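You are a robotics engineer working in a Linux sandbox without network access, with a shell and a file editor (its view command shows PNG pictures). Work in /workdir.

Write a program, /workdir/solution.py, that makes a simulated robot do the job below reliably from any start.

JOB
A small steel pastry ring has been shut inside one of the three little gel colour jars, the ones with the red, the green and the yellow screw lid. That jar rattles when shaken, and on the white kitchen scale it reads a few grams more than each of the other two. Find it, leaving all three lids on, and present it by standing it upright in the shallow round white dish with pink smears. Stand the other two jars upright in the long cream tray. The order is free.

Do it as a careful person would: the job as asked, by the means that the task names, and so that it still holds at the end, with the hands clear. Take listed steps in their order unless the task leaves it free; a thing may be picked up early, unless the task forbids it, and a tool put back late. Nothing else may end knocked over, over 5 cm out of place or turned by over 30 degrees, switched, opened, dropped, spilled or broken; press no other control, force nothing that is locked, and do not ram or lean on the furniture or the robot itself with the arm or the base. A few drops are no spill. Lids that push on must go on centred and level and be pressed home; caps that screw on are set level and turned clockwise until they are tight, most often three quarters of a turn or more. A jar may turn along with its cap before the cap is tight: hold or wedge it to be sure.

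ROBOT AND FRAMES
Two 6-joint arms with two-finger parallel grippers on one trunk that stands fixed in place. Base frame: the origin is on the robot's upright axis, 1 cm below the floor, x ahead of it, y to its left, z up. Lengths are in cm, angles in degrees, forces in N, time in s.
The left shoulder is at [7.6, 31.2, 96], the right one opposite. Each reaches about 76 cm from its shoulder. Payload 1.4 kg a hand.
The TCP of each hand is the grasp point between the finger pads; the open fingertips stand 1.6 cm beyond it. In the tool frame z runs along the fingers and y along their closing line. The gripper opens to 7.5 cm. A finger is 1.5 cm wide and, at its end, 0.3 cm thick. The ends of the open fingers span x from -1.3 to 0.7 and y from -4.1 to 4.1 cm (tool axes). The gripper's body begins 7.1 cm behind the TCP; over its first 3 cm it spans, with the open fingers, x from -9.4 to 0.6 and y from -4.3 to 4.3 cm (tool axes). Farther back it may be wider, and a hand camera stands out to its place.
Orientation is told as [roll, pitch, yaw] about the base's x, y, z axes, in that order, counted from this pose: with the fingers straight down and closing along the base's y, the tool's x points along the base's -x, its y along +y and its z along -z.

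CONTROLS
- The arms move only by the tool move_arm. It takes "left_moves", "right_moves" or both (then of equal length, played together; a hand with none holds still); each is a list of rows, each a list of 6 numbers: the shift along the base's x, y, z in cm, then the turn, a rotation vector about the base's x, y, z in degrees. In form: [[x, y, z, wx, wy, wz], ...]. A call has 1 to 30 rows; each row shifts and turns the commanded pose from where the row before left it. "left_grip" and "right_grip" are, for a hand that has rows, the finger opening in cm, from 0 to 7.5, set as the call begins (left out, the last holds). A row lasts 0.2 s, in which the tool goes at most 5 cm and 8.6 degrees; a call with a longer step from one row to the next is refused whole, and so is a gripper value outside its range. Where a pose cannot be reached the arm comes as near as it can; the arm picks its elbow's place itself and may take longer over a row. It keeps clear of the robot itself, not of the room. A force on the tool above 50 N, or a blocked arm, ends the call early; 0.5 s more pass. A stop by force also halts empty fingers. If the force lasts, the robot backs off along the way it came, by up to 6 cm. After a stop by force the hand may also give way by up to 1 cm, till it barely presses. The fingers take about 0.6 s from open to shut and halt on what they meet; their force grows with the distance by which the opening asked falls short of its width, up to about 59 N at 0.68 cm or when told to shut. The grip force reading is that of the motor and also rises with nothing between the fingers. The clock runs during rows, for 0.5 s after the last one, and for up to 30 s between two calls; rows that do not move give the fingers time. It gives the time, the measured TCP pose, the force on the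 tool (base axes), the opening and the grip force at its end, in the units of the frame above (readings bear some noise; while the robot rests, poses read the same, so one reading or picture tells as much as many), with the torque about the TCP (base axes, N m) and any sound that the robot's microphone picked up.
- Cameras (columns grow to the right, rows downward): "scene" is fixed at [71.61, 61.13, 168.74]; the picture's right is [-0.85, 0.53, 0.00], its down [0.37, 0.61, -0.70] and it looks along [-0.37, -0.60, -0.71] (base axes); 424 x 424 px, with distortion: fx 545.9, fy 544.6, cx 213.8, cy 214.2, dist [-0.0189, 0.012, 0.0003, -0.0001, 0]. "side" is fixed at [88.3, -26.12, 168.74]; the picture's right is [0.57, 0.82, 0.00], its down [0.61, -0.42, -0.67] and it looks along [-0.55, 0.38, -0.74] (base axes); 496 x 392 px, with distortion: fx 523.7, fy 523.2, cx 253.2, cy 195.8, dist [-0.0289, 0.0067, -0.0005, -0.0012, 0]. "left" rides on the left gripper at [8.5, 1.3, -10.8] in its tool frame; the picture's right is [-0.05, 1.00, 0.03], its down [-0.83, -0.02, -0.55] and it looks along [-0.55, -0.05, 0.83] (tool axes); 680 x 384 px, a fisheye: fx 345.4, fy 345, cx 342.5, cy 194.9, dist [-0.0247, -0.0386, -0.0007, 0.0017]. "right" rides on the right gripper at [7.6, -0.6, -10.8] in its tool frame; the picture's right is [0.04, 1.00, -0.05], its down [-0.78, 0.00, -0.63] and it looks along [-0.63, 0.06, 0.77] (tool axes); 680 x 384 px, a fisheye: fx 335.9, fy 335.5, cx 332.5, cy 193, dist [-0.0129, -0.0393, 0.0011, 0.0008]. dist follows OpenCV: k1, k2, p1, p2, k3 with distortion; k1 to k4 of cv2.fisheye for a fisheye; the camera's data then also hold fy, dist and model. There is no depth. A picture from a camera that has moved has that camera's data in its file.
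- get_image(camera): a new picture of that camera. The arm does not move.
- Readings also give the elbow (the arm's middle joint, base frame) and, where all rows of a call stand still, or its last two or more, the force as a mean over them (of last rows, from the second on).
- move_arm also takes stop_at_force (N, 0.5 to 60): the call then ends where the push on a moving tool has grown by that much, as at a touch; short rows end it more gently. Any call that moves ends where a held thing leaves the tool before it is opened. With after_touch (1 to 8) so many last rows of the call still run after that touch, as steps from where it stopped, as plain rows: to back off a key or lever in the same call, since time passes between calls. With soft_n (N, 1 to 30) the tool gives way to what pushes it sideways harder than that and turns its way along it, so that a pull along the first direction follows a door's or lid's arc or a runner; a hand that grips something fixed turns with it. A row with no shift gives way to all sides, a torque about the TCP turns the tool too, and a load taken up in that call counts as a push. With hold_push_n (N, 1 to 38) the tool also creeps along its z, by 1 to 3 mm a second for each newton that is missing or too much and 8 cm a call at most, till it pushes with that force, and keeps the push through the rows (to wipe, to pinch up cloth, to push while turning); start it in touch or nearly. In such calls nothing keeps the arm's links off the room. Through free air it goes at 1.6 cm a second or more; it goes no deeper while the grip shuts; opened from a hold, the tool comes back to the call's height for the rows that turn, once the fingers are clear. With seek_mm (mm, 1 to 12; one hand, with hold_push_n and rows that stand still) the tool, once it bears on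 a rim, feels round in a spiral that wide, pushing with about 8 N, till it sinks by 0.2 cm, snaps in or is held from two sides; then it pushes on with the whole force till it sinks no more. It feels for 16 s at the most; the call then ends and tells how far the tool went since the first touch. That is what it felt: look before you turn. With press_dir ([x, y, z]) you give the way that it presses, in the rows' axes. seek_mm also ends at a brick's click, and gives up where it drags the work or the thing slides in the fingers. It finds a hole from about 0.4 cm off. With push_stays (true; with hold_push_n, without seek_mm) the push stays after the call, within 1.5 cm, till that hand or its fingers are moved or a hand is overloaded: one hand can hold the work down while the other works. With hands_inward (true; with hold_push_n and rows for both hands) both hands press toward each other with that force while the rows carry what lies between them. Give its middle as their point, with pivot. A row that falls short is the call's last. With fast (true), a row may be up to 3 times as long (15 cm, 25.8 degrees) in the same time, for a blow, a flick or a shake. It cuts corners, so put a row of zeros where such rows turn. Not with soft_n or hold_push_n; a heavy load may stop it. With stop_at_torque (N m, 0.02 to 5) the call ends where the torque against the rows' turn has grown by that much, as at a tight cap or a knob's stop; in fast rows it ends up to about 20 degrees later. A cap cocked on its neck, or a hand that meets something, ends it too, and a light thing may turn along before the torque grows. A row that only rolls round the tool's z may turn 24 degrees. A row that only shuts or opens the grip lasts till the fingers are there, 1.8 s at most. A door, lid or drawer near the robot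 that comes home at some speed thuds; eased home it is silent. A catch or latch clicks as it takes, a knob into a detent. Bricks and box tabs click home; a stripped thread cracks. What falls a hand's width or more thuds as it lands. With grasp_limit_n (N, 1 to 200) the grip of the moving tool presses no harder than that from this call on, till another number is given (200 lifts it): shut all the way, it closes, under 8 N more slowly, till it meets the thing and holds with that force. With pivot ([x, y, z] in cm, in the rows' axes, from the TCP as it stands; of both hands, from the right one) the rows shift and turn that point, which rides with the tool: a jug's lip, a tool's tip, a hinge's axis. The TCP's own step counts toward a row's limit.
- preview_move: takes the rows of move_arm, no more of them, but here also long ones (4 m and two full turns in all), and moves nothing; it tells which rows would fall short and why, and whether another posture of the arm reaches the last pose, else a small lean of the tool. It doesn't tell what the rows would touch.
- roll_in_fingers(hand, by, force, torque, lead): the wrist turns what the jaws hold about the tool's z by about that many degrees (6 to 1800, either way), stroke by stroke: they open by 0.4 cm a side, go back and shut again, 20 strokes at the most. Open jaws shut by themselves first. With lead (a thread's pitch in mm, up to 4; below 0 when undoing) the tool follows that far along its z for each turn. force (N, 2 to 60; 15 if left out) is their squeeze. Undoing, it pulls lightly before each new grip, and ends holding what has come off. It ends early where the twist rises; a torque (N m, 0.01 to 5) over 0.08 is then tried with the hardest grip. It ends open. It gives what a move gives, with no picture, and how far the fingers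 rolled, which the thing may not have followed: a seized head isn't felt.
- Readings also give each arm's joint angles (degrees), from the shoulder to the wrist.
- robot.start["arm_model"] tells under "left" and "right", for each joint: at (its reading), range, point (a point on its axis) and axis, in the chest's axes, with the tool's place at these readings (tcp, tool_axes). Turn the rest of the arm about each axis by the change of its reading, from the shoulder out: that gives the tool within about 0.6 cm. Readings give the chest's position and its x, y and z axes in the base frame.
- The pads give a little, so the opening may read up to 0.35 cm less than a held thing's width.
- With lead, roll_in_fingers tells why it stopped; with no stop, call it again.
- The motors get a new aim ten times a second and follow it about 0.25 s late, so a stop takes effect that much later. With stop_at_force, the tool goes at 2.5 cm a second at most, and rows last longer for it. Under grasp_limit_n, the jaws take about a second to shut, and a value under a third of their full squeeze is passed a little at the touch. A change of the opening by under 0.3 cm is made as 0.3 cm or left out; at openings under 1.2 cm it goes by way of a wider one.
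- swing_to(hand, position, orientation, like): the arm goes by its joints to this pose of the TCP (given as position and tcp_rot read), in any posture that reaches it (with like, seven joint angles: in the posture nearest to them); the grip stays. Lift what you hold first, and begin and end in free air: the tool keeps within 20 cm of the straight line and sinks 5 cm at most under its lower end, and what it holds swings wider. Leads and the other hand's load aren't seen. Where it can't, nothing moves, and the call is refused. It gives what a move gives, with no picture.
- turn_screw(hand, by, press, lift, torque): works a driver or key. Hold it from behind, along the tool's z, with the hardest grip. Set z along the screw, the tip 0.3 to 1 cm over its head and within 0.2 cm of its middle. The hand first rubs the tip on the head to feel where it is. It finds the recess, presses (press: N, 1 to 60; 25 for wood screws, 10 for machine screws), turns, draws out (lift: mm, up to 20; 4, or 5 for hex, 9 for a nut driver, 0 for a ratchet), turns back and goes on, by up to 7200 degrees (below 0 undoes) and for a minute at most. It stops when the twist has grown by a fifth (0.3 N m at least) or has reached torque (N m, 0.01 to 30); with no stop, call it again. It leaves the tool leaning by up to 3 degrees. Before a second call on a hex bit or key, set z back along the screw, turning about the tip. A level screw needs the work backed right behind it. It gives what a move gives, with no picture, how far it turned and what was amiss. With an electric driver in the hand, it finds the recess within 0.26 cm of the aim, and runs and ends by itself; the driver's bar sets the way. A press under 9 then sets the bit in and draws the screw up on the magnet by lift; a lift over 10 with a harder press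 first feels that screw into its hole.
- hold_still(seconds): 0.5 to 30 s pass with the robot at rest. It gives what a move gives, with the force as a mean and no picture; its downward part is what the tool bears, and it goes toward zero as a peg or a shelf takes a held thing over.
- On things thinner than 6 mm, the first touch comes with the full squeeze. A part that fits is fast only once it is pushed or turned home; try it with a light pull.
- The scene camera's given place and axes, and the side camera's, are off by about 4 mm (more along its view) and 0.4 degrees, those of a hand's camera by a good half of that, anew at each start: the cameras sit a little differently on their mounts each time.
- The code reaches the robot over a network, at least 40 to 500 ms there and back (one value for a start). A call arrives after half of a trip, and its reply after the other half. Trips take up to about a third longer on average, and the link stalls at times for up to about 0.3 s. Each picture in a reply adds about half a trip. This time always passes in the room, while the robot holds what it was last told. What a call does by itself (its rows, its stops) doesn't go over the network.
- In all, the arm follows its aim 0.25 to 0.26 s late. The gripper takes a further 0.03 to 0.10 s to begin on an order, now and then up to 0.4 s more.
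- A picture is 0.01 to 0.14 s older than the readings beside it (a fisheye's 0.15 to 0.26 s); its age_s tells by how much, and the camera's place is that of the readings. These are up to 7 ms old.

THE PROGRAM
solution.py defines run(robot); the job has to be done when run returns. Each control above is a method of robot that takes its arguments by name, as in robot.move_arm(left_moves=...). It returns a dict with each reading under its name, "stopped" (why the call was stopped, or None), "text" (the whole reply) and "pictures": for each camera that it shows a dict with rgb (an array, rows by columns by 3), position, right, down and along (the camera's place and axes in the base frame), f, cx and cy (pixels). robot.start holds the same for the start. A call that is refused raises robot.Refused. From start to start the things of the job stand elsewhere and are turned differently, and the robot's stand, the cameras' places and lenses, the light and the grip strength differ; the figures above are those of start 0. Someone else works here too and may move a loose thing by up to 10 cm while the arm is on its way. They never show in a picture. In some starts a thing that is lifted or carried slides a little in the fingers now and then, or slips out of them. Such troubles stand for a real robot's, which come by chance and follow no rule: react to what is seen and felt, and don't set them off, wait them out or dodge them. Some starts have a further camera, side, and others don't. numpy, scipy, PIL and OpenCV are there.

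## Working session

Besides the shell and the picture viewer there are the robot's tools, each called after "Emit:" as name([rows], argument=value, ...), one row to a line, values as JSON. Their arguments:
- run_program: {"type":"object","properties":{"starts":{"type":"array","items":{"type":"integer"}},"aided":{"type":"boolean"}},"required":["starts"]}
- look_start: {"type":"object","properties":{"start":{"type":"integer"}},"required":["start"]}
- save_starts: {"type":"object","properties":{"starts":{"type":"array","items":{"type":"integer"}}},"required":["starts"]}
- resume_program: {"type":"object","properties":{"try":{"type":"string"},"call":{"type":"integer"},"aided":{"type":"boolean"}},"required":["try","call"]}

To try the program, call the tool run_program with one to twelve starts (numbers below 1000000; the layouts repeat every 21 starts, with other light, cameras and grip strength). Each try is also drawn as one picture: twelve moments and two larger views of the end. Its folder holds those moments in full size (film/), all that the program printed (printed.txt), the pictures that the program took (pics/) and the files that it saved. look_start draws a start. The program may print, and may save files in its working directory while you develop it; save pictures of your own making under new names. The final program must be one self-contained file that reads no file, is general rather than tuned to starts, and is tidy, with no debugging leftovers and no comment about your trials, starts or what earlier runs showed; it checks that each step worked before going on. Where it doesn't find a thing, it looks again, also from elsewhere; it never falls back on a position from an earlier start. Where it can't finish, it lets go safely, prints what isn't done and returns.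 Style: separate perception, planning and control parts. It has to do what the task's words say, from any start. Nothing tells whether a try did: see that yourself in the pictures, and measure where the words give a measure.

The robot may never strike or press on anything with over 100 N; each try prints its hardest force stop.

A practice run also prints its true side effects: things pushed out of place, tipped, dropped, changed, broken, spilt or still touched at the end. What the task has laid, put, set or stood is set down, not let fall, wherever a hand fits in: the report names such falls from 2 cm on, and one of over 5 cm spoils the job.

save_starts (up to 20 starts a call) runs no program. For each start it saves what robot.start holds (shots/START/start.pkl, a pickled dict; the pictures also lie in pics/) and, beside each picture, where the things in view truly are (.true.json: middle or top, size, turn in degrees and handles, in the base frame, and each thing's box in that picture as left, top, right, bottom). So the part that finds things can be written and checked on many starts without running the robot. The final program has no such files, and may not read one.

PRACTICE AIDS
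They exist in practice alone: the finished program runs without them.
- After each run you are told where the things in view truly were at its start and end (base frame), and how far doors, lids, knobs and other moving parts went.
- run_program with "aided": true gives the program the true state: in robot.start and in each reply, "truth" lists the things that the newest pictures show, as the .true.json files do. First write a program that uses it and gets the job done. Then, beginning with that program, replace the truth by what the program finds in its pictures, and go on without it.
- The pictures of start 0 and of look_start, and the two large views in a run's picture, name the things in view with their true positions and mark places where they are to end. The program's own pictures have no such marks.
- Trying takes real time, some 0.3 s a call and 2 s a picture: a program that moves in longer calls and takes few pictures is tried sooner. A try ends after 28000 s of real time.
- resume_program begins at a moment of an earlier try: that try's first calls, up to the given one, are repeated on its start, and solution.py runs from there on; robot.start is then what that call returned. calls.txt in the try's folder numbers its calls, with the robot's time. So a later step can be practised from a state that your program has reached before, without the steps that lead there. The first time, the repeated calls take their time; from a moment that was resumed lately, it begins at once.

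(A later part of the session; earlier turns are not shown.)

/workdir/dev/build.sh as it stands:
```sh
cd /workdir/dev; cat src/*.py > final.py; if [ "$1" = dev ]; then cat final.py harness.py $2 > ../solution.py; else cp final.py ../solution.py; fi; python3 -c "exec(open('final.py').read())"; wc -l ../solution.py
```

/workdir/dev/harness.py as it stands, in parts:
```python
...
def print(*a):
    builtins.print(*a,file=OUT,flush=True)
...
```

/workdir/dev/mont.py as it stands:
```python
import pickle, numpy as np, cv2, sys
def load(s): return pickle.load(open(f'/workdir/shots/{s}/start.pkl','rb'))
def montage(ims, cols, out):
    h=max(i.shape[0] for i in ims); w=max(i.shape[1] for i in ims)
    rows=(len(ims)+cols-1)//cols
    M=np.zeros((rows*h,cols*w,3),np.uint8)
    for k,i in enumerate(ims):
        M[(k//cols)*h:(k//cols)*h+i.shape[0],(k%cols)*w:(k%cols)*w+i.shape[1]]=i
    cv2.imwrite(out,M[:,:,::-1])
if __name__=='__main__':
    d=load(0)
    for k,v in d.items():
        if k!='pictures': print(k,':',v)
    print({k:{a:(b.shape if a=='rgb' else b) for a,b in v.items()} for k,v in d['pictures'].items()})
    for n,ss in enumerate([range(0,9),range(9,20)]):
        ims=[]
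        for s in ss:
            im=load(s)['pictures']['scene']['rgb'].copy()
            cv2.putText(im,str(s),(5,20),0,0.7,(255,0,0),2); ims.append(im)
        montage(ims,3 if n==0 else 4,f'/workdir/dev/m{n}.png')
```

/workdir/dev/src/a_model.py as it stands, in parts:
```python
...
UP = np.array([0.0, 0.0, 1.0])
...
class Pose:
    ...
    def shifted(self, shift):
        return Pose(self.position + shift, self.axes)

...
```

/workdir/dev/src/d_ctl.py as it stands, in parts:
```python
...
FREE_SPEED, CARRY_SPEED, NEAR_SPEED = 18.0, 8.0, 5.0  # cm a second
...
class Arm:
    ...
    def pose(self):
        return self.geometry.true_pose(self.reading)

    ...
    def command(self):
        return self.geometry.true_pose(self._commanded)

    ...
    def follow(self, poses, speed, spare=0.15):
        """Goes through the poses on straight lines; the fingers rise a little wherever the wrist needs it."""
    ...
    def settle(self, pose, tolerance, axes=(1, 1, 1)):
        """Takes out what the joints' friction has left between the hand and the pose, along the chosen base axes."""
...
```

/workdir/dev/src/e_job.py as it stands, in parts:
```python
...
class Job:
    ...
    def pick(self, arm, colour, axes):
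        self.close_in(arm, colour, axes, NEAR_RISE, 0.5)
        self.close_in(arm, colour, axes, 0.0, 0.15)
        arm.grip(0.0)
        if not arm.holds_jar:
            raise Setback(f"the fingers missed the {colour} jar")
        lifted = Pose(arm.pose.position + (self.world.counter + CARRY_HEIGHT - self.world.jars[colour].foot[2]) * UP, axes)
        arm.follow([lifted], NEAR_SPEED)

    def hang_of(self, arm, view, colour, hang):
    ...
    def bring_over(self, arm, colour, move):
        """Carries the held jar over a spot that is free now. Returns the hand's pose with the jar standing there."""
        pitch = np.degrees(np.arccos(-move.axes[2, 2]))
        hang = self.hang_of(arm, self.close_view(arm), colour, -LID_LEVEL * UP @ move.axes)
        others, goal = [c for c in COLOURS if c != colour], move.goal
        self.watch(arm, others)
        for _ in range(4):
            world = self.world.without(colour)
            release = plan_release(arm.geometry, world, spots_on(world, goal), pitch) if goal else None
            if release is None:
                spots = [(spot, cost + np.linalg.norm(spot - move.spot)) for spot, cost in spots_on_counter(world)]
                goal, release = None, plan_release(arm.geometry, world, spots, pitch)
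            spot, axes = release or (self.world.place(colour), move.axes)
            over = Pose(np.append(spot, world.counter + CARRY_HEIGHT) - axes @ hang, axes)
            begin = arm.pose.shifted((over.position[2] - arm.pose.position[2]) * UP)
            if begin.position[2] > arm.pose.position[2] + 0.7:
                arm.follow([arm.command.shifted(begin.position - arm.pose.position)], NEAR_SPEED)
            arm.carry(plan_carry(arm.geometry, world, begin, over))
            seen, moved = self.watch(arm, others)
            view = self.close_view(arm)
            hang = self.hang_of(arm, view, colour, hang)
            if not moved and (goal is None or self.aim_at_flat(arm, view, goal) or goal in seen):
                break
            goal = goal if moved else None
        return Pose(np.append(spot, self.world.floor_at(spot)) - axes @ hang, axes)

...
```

```bash
cd /workdir/runs; head -40 012_start3/out.txt; grep -v "aim\|hang\|watch\|plan" 012_start3/out.txt | tail -n +8;  grep -v "aim\|watch" 012_start6/out.txt
```

```text
cams ['scene', 'right', 'left']
6.8 #8 survey dz -0.1 common [-0.4 -0.9] rel [0.3 0.1 0.1 0.2 0.7 0.4] tilts [] bare 67
  plan red scale right scale [ 46.3 -26.9] cost 0.3 pitch 24
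   #13 aim 2.44 [-0.5 -2.1 -1. ]
  plan red scale right scale [ 46.3 -26.9] cost 0.5 pitch 28
   #15 aim 0.1 [-0.6 -2.2 -1.1]
   #17 aim 0.13 [-0.7 -2.1 -1.1]
   hang [ 0.3 -0.1 -3.5] 2.9 foot 4.2 tilt 2
   hang [ 0.5 -0.2 -4. ] 2.9 foot 3.6 tilt 2
   #33 aimflat True [-0.7 -1.6 -0.9]
   touch True -0.3 red scale [-0.8  0.4] foot 1.8 tilt 2 2.9
47.8 #45 survey dz -0.1 common [-0.4 -0.8] rel [0.2 0.2 0.2 0.1 0.9 0.3] tilts [] bare 76
   #47 aimflat True [-0.5 -0.8 -0.4]
   #49 aimflat True [-0.5 -1.  -0.3]
The red jar weighs 47 g.
55.7 #53 survey dz -0.1 common [-0.3 -0.7] rel [0.2 0.1 0.1 0.1 0.8 0.3] tilts [] bare 65
  plan red tray right tray [45.7  7.8] cost 0.9 pitch 32
   #57 aim 0.59 [-0.9 -1.2 -0.7]
  plan red tray right tray [45.7  7.8] cost 0.9 pitch 32
   #59 aim 0.1 [-1.  -1.2 -0.7]
   #62 aim 0.21 [-1.1 -1.1 -0.9]
   hang [ 0.1 -0.2 -4. ] 2.88 foot 2.9 tilt 1
   hang [ 0.2 -0.2 -3.5] 2.88 foot 3.8 tilt 0
   #80 aimflat True [ 0.5 -1.4 -1.5]
   touch True 0.1 red tray [ 4.7 -0.1] foot 0.4 tilt 1 2.88
97.6 #89 survey dz -0.0 common [-0.2 -0.7] rel [0.2 0.  0.1 0.2 0.7 0.3] tilts [] bare 56
  plan yellow scale right scale [ 46.4 -26.5] cost 1.7 pitch 38
   #93 aim 0.68 [ 0.1 -1.9 -1.5]
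  plan yellow scale right scale [ 46.4 -26.5] cost 2.0 pitch 40
   #95 aim 0.11 [-0.  -1.9 -1.5]
   #98 aim 0.17 [-0.  -1.7 -1.5]
   hang [ 0.1 -0.1 -4.1] 2.9 foot 4.0 tilt 1
   hang [ 0.1 -0.3 -4.1] 2.9 foot 4.2 tilt 2
   #114 aimflat True [-0.5 -1.  -1.2]
   touch True -0.2 yellow scale [-0.2  0.3] foot 1.8 tilt 1 2.9
140.3 #127 survey dz 0.0 common [-0.2 -0.6] rel [0.2 0.1 0.3 0.1 0.7 0.2] tilts [] bare 63
   #129 aimflat True [-0.4 -0.5 -0.4]
   #131 aimflat True [-0.5 -0.8 -0.2]
The yellow jar weighs 45 g.
149.4 #136 survey dz 0.0 common [-0.2 -0.6] rel [0.2 0.1 0.2 0.1 0.8 0.2] tilts [] bare 58
97.6 #89 survey dz -0.0 common [-0.2 -0.7] rel [0.2 0.  0.1 0.2 0.7 0.3] tilts [] bare 56
   touch True -0.2 yellow scale [-0.2  0.3] foot 1.8 tilt 1 2.9
140.3 #127 survey dz 0.0 common [-0.2 -0.6] rel [0.2 0.1 0.3 0.1 0.7 0.2] tilts [] bare 63
The yellow jar weighs 45 g.
149.4 #136 survey dz 0.0 common [-0.2 -0.6] rel [0.2 0.1 0.2 0.1 0.8 0.2] tilts [] bare 58
   touch True 0.4 yellow tray [-4.7  0.3] foot 0.4 tilt 1 2.9
194.8 #174 survey dz 0.1 common [-0.1 -0.6] rel [0.1 0.1 0.2 0.2 0.5 0.3] tilts [] bare 58
   touch True 0.2 green scale [0.4 0.1] foot 1.8 tilt 2 2.9
239.8 #213 survey dz 0.1 common [-0.2 -0.5] rel [0.1 0.2 0.1 0.1 0.7 0.3] tilts [] bare 26
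The green jar weighs 51 g.
248.7 #222 survey dz 0.1 common [-0.2 -0.5] rel [0.1 0.2 0.2 0.1 0.7 0.3] tilts [] bare 29
   touch True 0.1 green dish [-0.3 -0.2] foot 0.4 tilt 1 2.9
286.8 #257 survey dz 0.1 common [-0.1 -0.6] rel [0.1 0.1 0.1 0.2 0.7 0.3] tilts [] bare 10
Done: the green jar stands in the dish, the other two in the tray.
real time 411 calls 257
cams ['scene', 'right', 'left', 'side']
7.5 #9 survey dz -0.5 common [-0.2 -0.1] rel [0.1 0.1 0.  0.  0.3 0.2] tilts [] bare 60
  plan green scale right scale [ 57.7 -22.6] cost 0.9 pitch 32
  plan green scale right scale [ 57.7 -22.6] cost 1.4 pitch 36
   hang [ 0.3  0.1 -3.7] 2.89 foot 3.9 tilt 0
   hang [ 0.2  0.  -3.7] 2.89 foot 4.2 tilt 1
   touch True -0.1 green scale [0.1 0.1] foot 1.8 tilt 2 2.89
  !JAR green [57.9, -22.3, 94.3] [58.0, -23.7, 94.2] 0 shift_jar/set_down 54.6 [27.26, 36.05, 110.69] [58.07, -21.9, 96.9]
59.4 #49 survey dz -0.5 common [-0.2 -0.1] rel [0.1 0.3 0.  0.  0.3 0.2] tilts [] bare 67
The green jar weighs 53 g.
73.8 #60 survey dz -0.5 common [-0.2 -0. ] rel [0.1 0.3 0.  0.  0.3 0.2] tilts [] bare 65
  plan green tray right tray [44.  17.1] cost 3.1 pitch 46
  plan green tray right tray [44.  17.1] cost 3.1 pitch 46
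   hang [-0.2 -0.  -4. ] 2.89 foot 2.6 tilt 1
   hang [-0.2 -0.2 -3.9] 2.89 foot 3.1 tilt 1
   touch True -0.0 green tray [-4.6  0.1] foot 0.4 tilt 1 2.89
131.6 #103 survey dz -0.4 common [-0.3 -0.1] rel [0.  0.  0.1 0.  0.3 0.3] tilts [] bare 54
  plan yellow scale right scale [ 57.7 -22.6] cost 3.1 pitch 46
  plan yellow scale right scale [ 57.7 -22.6] cost 3.5 pitch 48
   hang [ 0.3  0.2 -4.1] 2.93 foot 3.8 tilt 0
   hang [ 0.5  0.1 -4.2] 2.93 foot 4.4 tilt 1
   touch True 0.0 yellow scale [0.2 0.1] foot 1.8 tilt 1 2.93
190.4 #148 survey dz -0.4 common [-0.3 -0.1] rel [0.  0.  0.3 0.  0.3 0.2] tilts [] bare 63
The yellow jar weighs 48 g.
204.7 #159 survey dz -0.4 common [-0.2 -0.1] rel [0.  0.  0.3 0.  0.3 0.2] tilts [] bare 66
  plan green dish left dish [46.6 -3.8] cost 1.2 pitch 34
  plan green dish left dish [46.6 -3.8] cost 1.2 pitch 34
   hang [ 0.   0.1 -3.6] 2.87 foot 2.8 tilt 1
   hang [ 0.1  0.  -3.6] 2.87 foot 3.6 tilt 0
   touch True 0.1 green dish [-0.3 -0.2] foot 0.4 tilt 0 2.87
257.2 #199 survey dz -0.3 common [-0.2 -0.1] rel [0.1 0.  0.3 0.1 0.3 0.2] tilts [] bare 63
  plan yellow tray right tray [44.  17.2] cost 3.1 pitch 46
  plan yellow tray right tray [44.  17.2] cost 3.1 pitch 46
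   hang [ 0.1  0.  -4. ] 2.93 foot 2.9 tilt 1
   hang [ 0.1  0.2 -4.1] 2.93 foot 3.3 tilt 1
   touch True -0.2 yellow tray [-4.7  0.2] foot 0.4 tilt 1 2.93
312.5 #240 survey dz -0.3 common [-0.2 -0.1] rel [0.1 0.1 0.1 0.  0.3 0.2] tilts [] bare 51
  plan red scale left None [43.8  5.5] cost 6.1 pitch 28
  plan red scale left None [43.8  5.5] cost 6.1 pitch 28
   hang [-0.1 -0.  -3.5] 2.87 foot 3.5 tilt 3
   hang [-0.1  0.  -3.4] 2.87 foot 3.8 tilt 2
   touch True 0.2 red dish [-8.8 -2.9] foot 0.0 tilt 2 2.87
364.4 #278 survey dz -0.3 common [-0.2 -0.1] rel [0.  0.1 0.1 0.  0.3 0.2] tilts [] bare 14
  plan red scale right scale [ 57.8 -22.5] cost 0.5 pitch 28
  plan red scale right scale [ 57.8 -22.5] cost 0.7 pitch 30
   hang [-0.1 -0.1 -3.8] 2.91 foot 3.8 tilt 0
   hang [-0.2 -0.1 -3.8] 2.91 foot 4.1 tilt 0
   touch True 0.2 red scale [-0.2  0.3] foot 1.8 tilt 0 2.91
419.1 #319 survey dz -0.3 common [-0.2 -0.1] rel [0.3 0.  0.1 0.1 0.3 0.2] tilts [] bare 23
The red jar weighs 47 g.
433.9 #330 survey dz -0.2 common [-0.2 -0.1] rel [0.3 0.  0.1 0.1 0.3 0.2] tilts [] bare 22
  plan red tray right None [43.8  5.5] cost 5.6 pitch 28
  plan red tray right None [43.8  5.5] cost 5.6 pitch 28
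   hang [ 0.4  0.  -3.8] 2.91 foot 3.5 tilt 1
   hang [ 0.  -0.  -3.3] 2.91 foot 4.1 tilt 1
   touch True 0.5 red dish [-8.3 -2.7] foot 0.0 tilt 1 2.91
488.2 #371 survey dz -0.2 common [-0.2 -0.1] rel [0.  0.1 0.1 0.  0.3 0.2] tilts [] bare 14
  plan red tray left tray [43.9 26.1] cost 0.1 pitch 20
  plan red tray left tray [43.9 26.1] cost 0.1 pitch 20
   hang [ 0.  -0.1 -3.5] 2.93 foot 3.7 tilt 0
   hang [ 0.  -0.1 -3.5] 2.91 foot 3.8 tilt 1
   touch True 0.2 red tray [5.  0.2] foot 0.4 tilt 1 2.91
538.8 #410 survey dz -0.2 common [-0.2 -0.1] rel [0.  0.1 0.  0.  0.2 0.2] tilts [] bare 22
Done: the green jar stands in the dish, the other two in the tray.
real time 797 calls 410
```

```bash
cd /workdir/dev; python3 - <<'E'
s=open('src/e_job.py').read()
s=s.replace("""        arm.follow([lifted], NEAR_SPEED)
""","""        arm.follow([lifted], NEAR_SPEED)
""")
s=s.replace("""            if begin.position[2] > arm.pose.position[2] + 0.7:
                arm.follow([arm.command.shifted(begin.position - arm.pose.position)], NEAR_SPEED)
""","""            arm.settle(begin, 0.4, axes=UP)
""")
open('src/e_job.py','w').write(s)
E
sh build.sh
```

```text
1331 ../solution.py
```

Emit:
run_program(starts=[100,101])

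```text
start 100: the program ran to its end; ended at 286 s after 286 calls; force stops 0; side effects: none; picture: runs/013_start100/film.png
truly, at the start (base frame, cm): gel color jar middle [50.8, -17.9, 92.0], turned -114.0 degrees; pot tray top [45.3, 5.4, 90.2], turned -104.0 degrees; gel color jar middle [52.6, -11.3, 92.0], turned -80.0 degrees; gel color jar middle [54.1, -1.6, 92.0], turned -98.0 degrees; mixing dish middle [38.1, -11.5, 90.6], turned 147.0 degrees; kitchen scale tare button middle [35.1, -45.2, 91.8], slid to -0.0 (shut 0.0, open 0.2); teaspoon middle [40.6, -53.6, 90.6], turned 7.0 degrees; kitchen scale middle [43.2, -39.0, 90.8], turned -85.0 degrees; pot tray middle [45.3, 5.4, 90.6], turned -104.0 degrees; jar lid middle [54.1, -1.6, 93.9], turned -98.0 degrees; jar lid middle [50.8, -17.9, 93.9], turned -114.0 degrees; top supply cabinet drawer middle [55.0, -32.4, 77.0], slid to 0.0 (shut 0.0, open 47.5)
truly, at the end (base frame, cm): gel color jar middle [43.5, -0.5, 92.4], turned -92.0 degrees; pot tray top [45.3, 5.4, 90.2], turned -104.0 degrees; gel color jar middle [46.7, 10.3, 92.4], turned -57.0 degrees; gel color jar middle [37.6, -11.7, 92.4], turned -99.0 degrees; mixing dish middle [38.1, -11.5, 90.6], turned 147.0 degrees; kitchen scale tare button middle [35.1, -45.2, 91.8], slid to -0.0 (shut 0.0, open 0.2); kitchen scale middle [43.2, -39.0, 90.8], turned -85.0 degrees; teaspoon middle [40.6, -53.6, 90.6], turned 7.0 degrees; jar lid middle [37.6, -11.7, 94.3], turned -99.0 degrees; jar lid middle [46.7, 10.3, 94.3], turned -57.0 degrees; pot tray middle [45.3, 5.4, 90.6], turned -104.0 degrees; jar lid middle [43.5, -0.5, 94.3], turned -92.0 degrees; wide brush middle [66.8, -30.5, 90.5], turned 80.0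 degrees; top supply cabinet drawer middle [55.0, -32.4, 77.0], slid to 0.0 (shut 0.0, open 47.5)
truly, parts that move: kitchen scale tare button slides from 0 (shut) to 2 (open) mm: -0 at the start, -0 to -0 on the way, -0 at the end; top supply cabinet drawer slides from 0 (shut) to 475 (open) mm: 0 at the start, 0 to 0 on the way, 0 at the end; second supply cabinet drawer slides from 0 (shut) to 475 (open) mm: 0 at the start, 0 to 0 on the way, 0 at the end; right island cupboard door turns from 0 (shut) to 108 (open) degrees: 0 at the start, 0 to 0 on the way, 0 at the end
The red jar weighs 47 g.
The yellow jar weighs 47 g.
The green jar weighs 53 g.
Done: the green jar stands in the dish, the other two in the tray.

start 101: the program ran to its end; ended at 364 s after 298 calls; force stops 0; side effects: none; picture: runs/013_start101/film.png
truly, at the start (base frame, cm): gel color jar middle [53.8, -12.8, 91.4], turned -111.0 degrees; pot tray top [39.9, 20.3, 89.6], turned -106.0 degrees; gel color jar middle [54.7, 0.8, 91.4], turned -91.0 degrees; gel color jar middle [53.1, 9.1, 91.4], turned -94.0 degrees; mixing dish middle [42.4, -0.9, 90.0], turned -117.0 degrees; pot tray middle [39.9, 20.3, 90.0], turned -106.0 degrees; kitchen scale tare button middle [34.6, -24.8, 91.2], slid to -0.0 (shut 0.0, open 0.2); teaspoon middle [48.3, -48.3, 90.0], turned -67.0 degrees; kitchen scale middle [44.8, -25.9, 90.2], turned -129.0 degrees; jar lid middle [53.1, 9.1, 93.3], turned -94.0 degrees; jar lid middle [54.7, 0.8, 93.3], turned -91.0 degrees
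truly, at the end (base frame, cm): gel color jar middle [38.7, 17.3, 91.8], turned -76.0 degrees; pot tray top [39.9, 20.3, 89.6], turned -106.0 degrees; gel color jar middle [41.7, 22.6, 91.8], turned -67.0 degrees; gel color jar middle [42.0, -0.9, 91.8], turned -95.0 degrees; mixing dish middle [42.4, -0.8, 90.0], turned -117.0 degrees; kitchen scale tare button middle [34.6, -24.8, 91.2], slid to -0.0 (shut 0.0, open 0.2); jar lid middle [41.7, 22.6, 93.7], turned -67.0 degrees; jar lid middle [38.7, 17.3, 93.7], turned -76.0 degrees; kitchen scale middle [44.8, -25.9, 90.2], turned -129.0 degrees; pot tray middle [39.9, 20.3, 90.0], turned -106.0 degrees; teaspoon middle [48.3, -48.3, 90.0], turned -67.0 degrees; jar lid middle [42.0, -0.9, 93.7], turned -95.0 degrees
truly, parts that move: kitchen scale tare button slides from 0 (shut) to 2 (open) mm: -0 at the start, -0 to -0 on the way, -0 at the end; top supply cabinet drawer slides from 0 (shut) to 475 (open) mm: 0 at the start, 0 to 0 on the way, 0 at the end; second supply cabinet drawer slides from 0 (shut) to 475 (open) mm: 0 at the start, 0 to 0 on the way, 0 at the end; right island cupboard door turns from 0 (shut) to 108 (open) degrees: 0 at the start, 0 to 0 on the way, 0 at the end
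The red jar weighs 46 g.
The yellow jar weighs 43 g.
The green jar weighs 48 g.
Done: the green jar stands in the dish, the other two in the tray.
```

```bash
cd /workdir/runs/013_start101; ls; ls pics | wc -l; ls pics | head -5; head -12 calls.txt | cut -c1-150; cd /workdir/dev; python3 - <<'E'
from mont import *
import glob,json
ims=[]
for f in sorted(glob.glob('/workdir/runs/013_start101/pics/*right.png')):
    im=cv2.imread(f)[::-1,::-1,::-1][150:,140:540].copy();cv2.putText(im,f.split('/')[-1][:3],(5,20),0,.7,(255,0,0),2);ims.append(im)
print(len(ims))
montage([ims[k] for k in list(range(6,14))+list(range(20,27))+list(range(33,43))],5,'m0.png')
E
```

```text
calls.txt
film
film.png
pics
printed.txt
solution.py
268
000_left.json
000_left.png
000_right.json
000_right.png
000_scene.json
1 0.9 s move_arm
2 3.0 s move_arm
3 4.0 s move_arm
4 6.0 s move_arm
5 6.3 s get_image
6 6.9 s get_image
7 7.4 s get_image
8 7.9 s get_image
9 11.3 s move_arm
10 14.2 s move_arm
11 14.5 s get_image
12 15.1 s get_image
47
```

View /workdir/dev/m0.png

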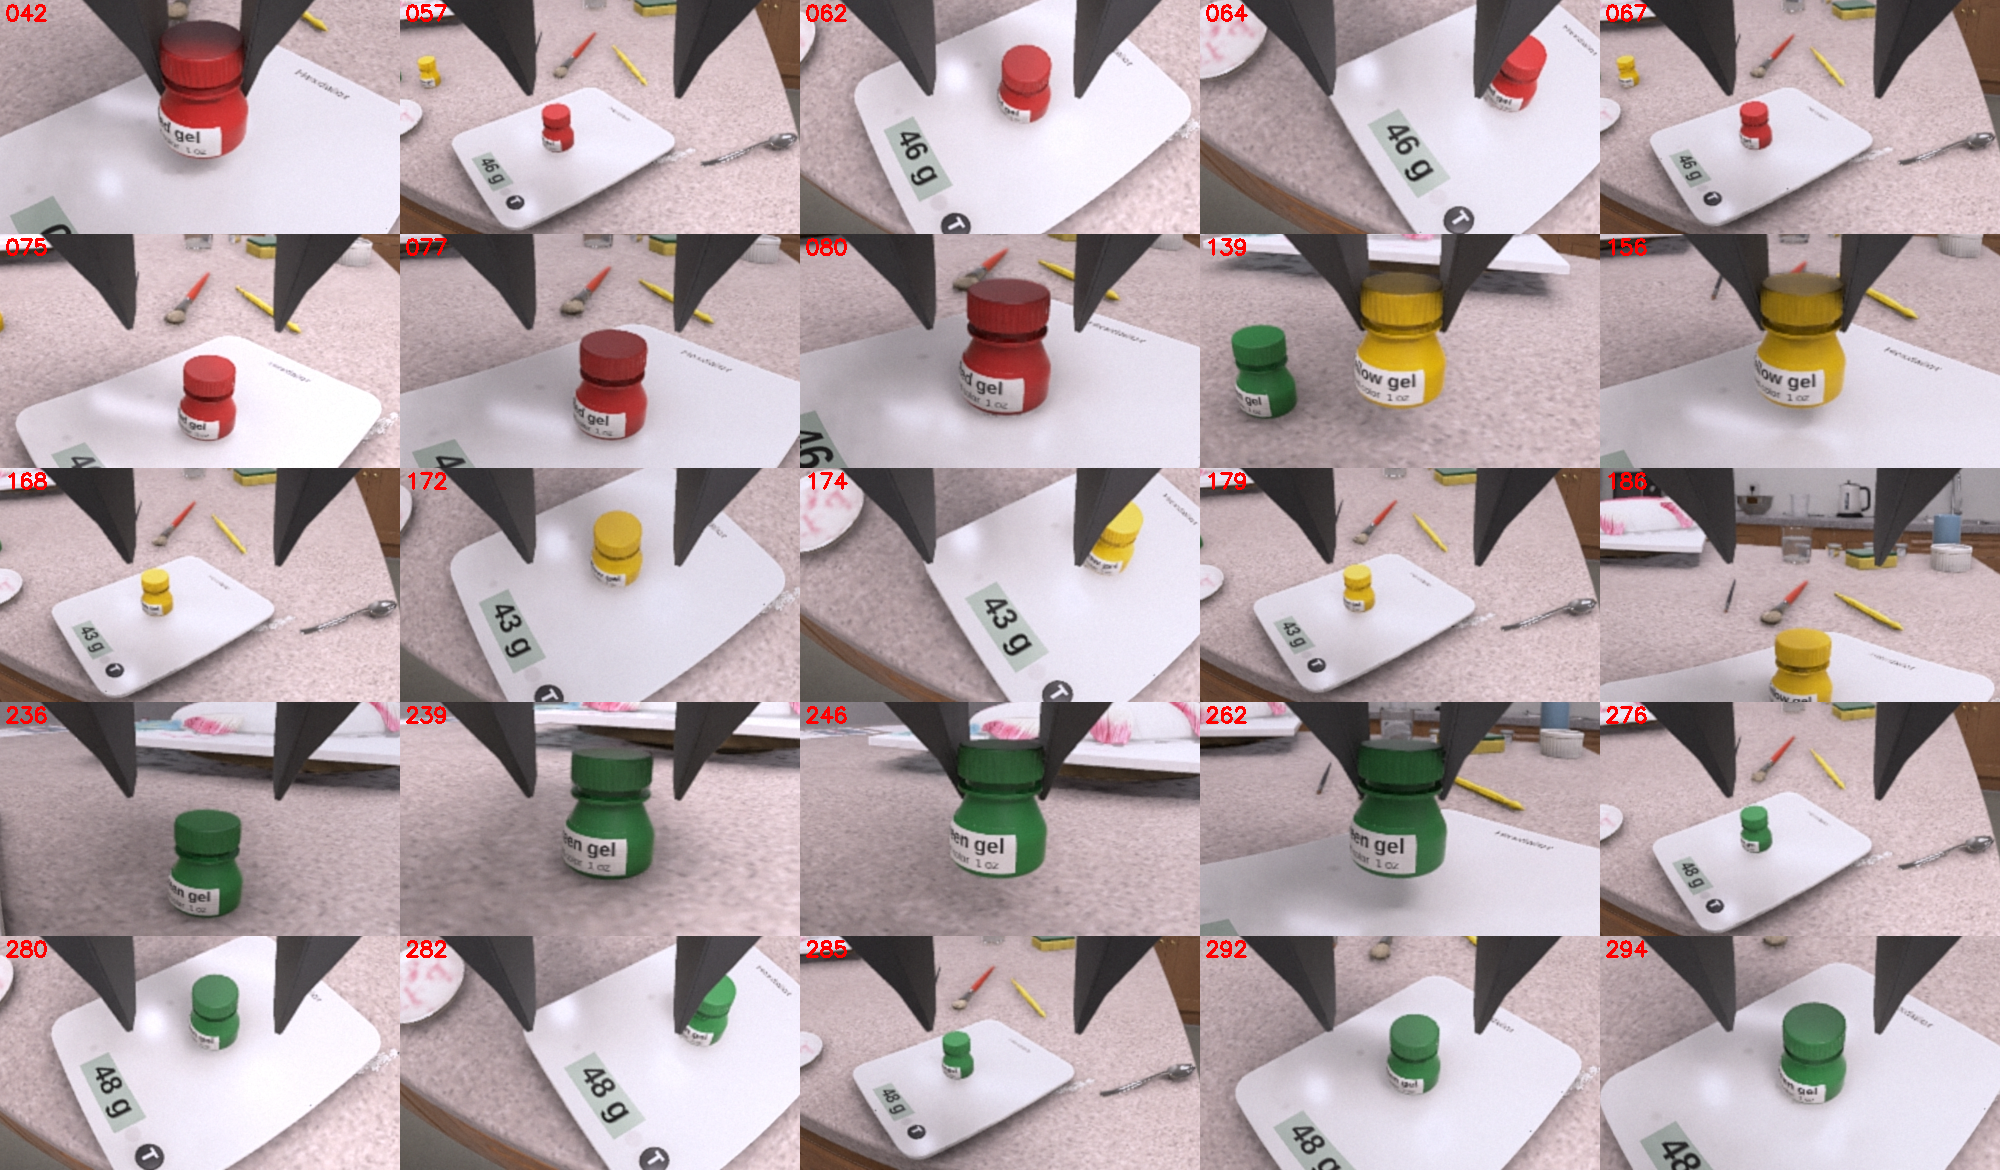

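```bash
cd /workdir/dev; cp final.py final_v1.py; sh build.sh dev; cat > summ.sh <<'E'
for d in /workdir/runs/$1_*; do echo "== $(basename $d) $(head -1 $d/out.txt | tr -d "'[],") | $(grep weighs $d/out.txt | awk '{printf "%s %s ",$2,$5}') moves $(grep -c touch $d/out.txt) | $(tail -1 $d/out.txt)"; grep -E '!|Setback|Not done|aim None|aimflat False|touch False|Error|moved \[.[a-z]' $d/out.txt | cut -c1-230 | head -${2:-14}; done
E
```

```text
1406 ../solution.py
```

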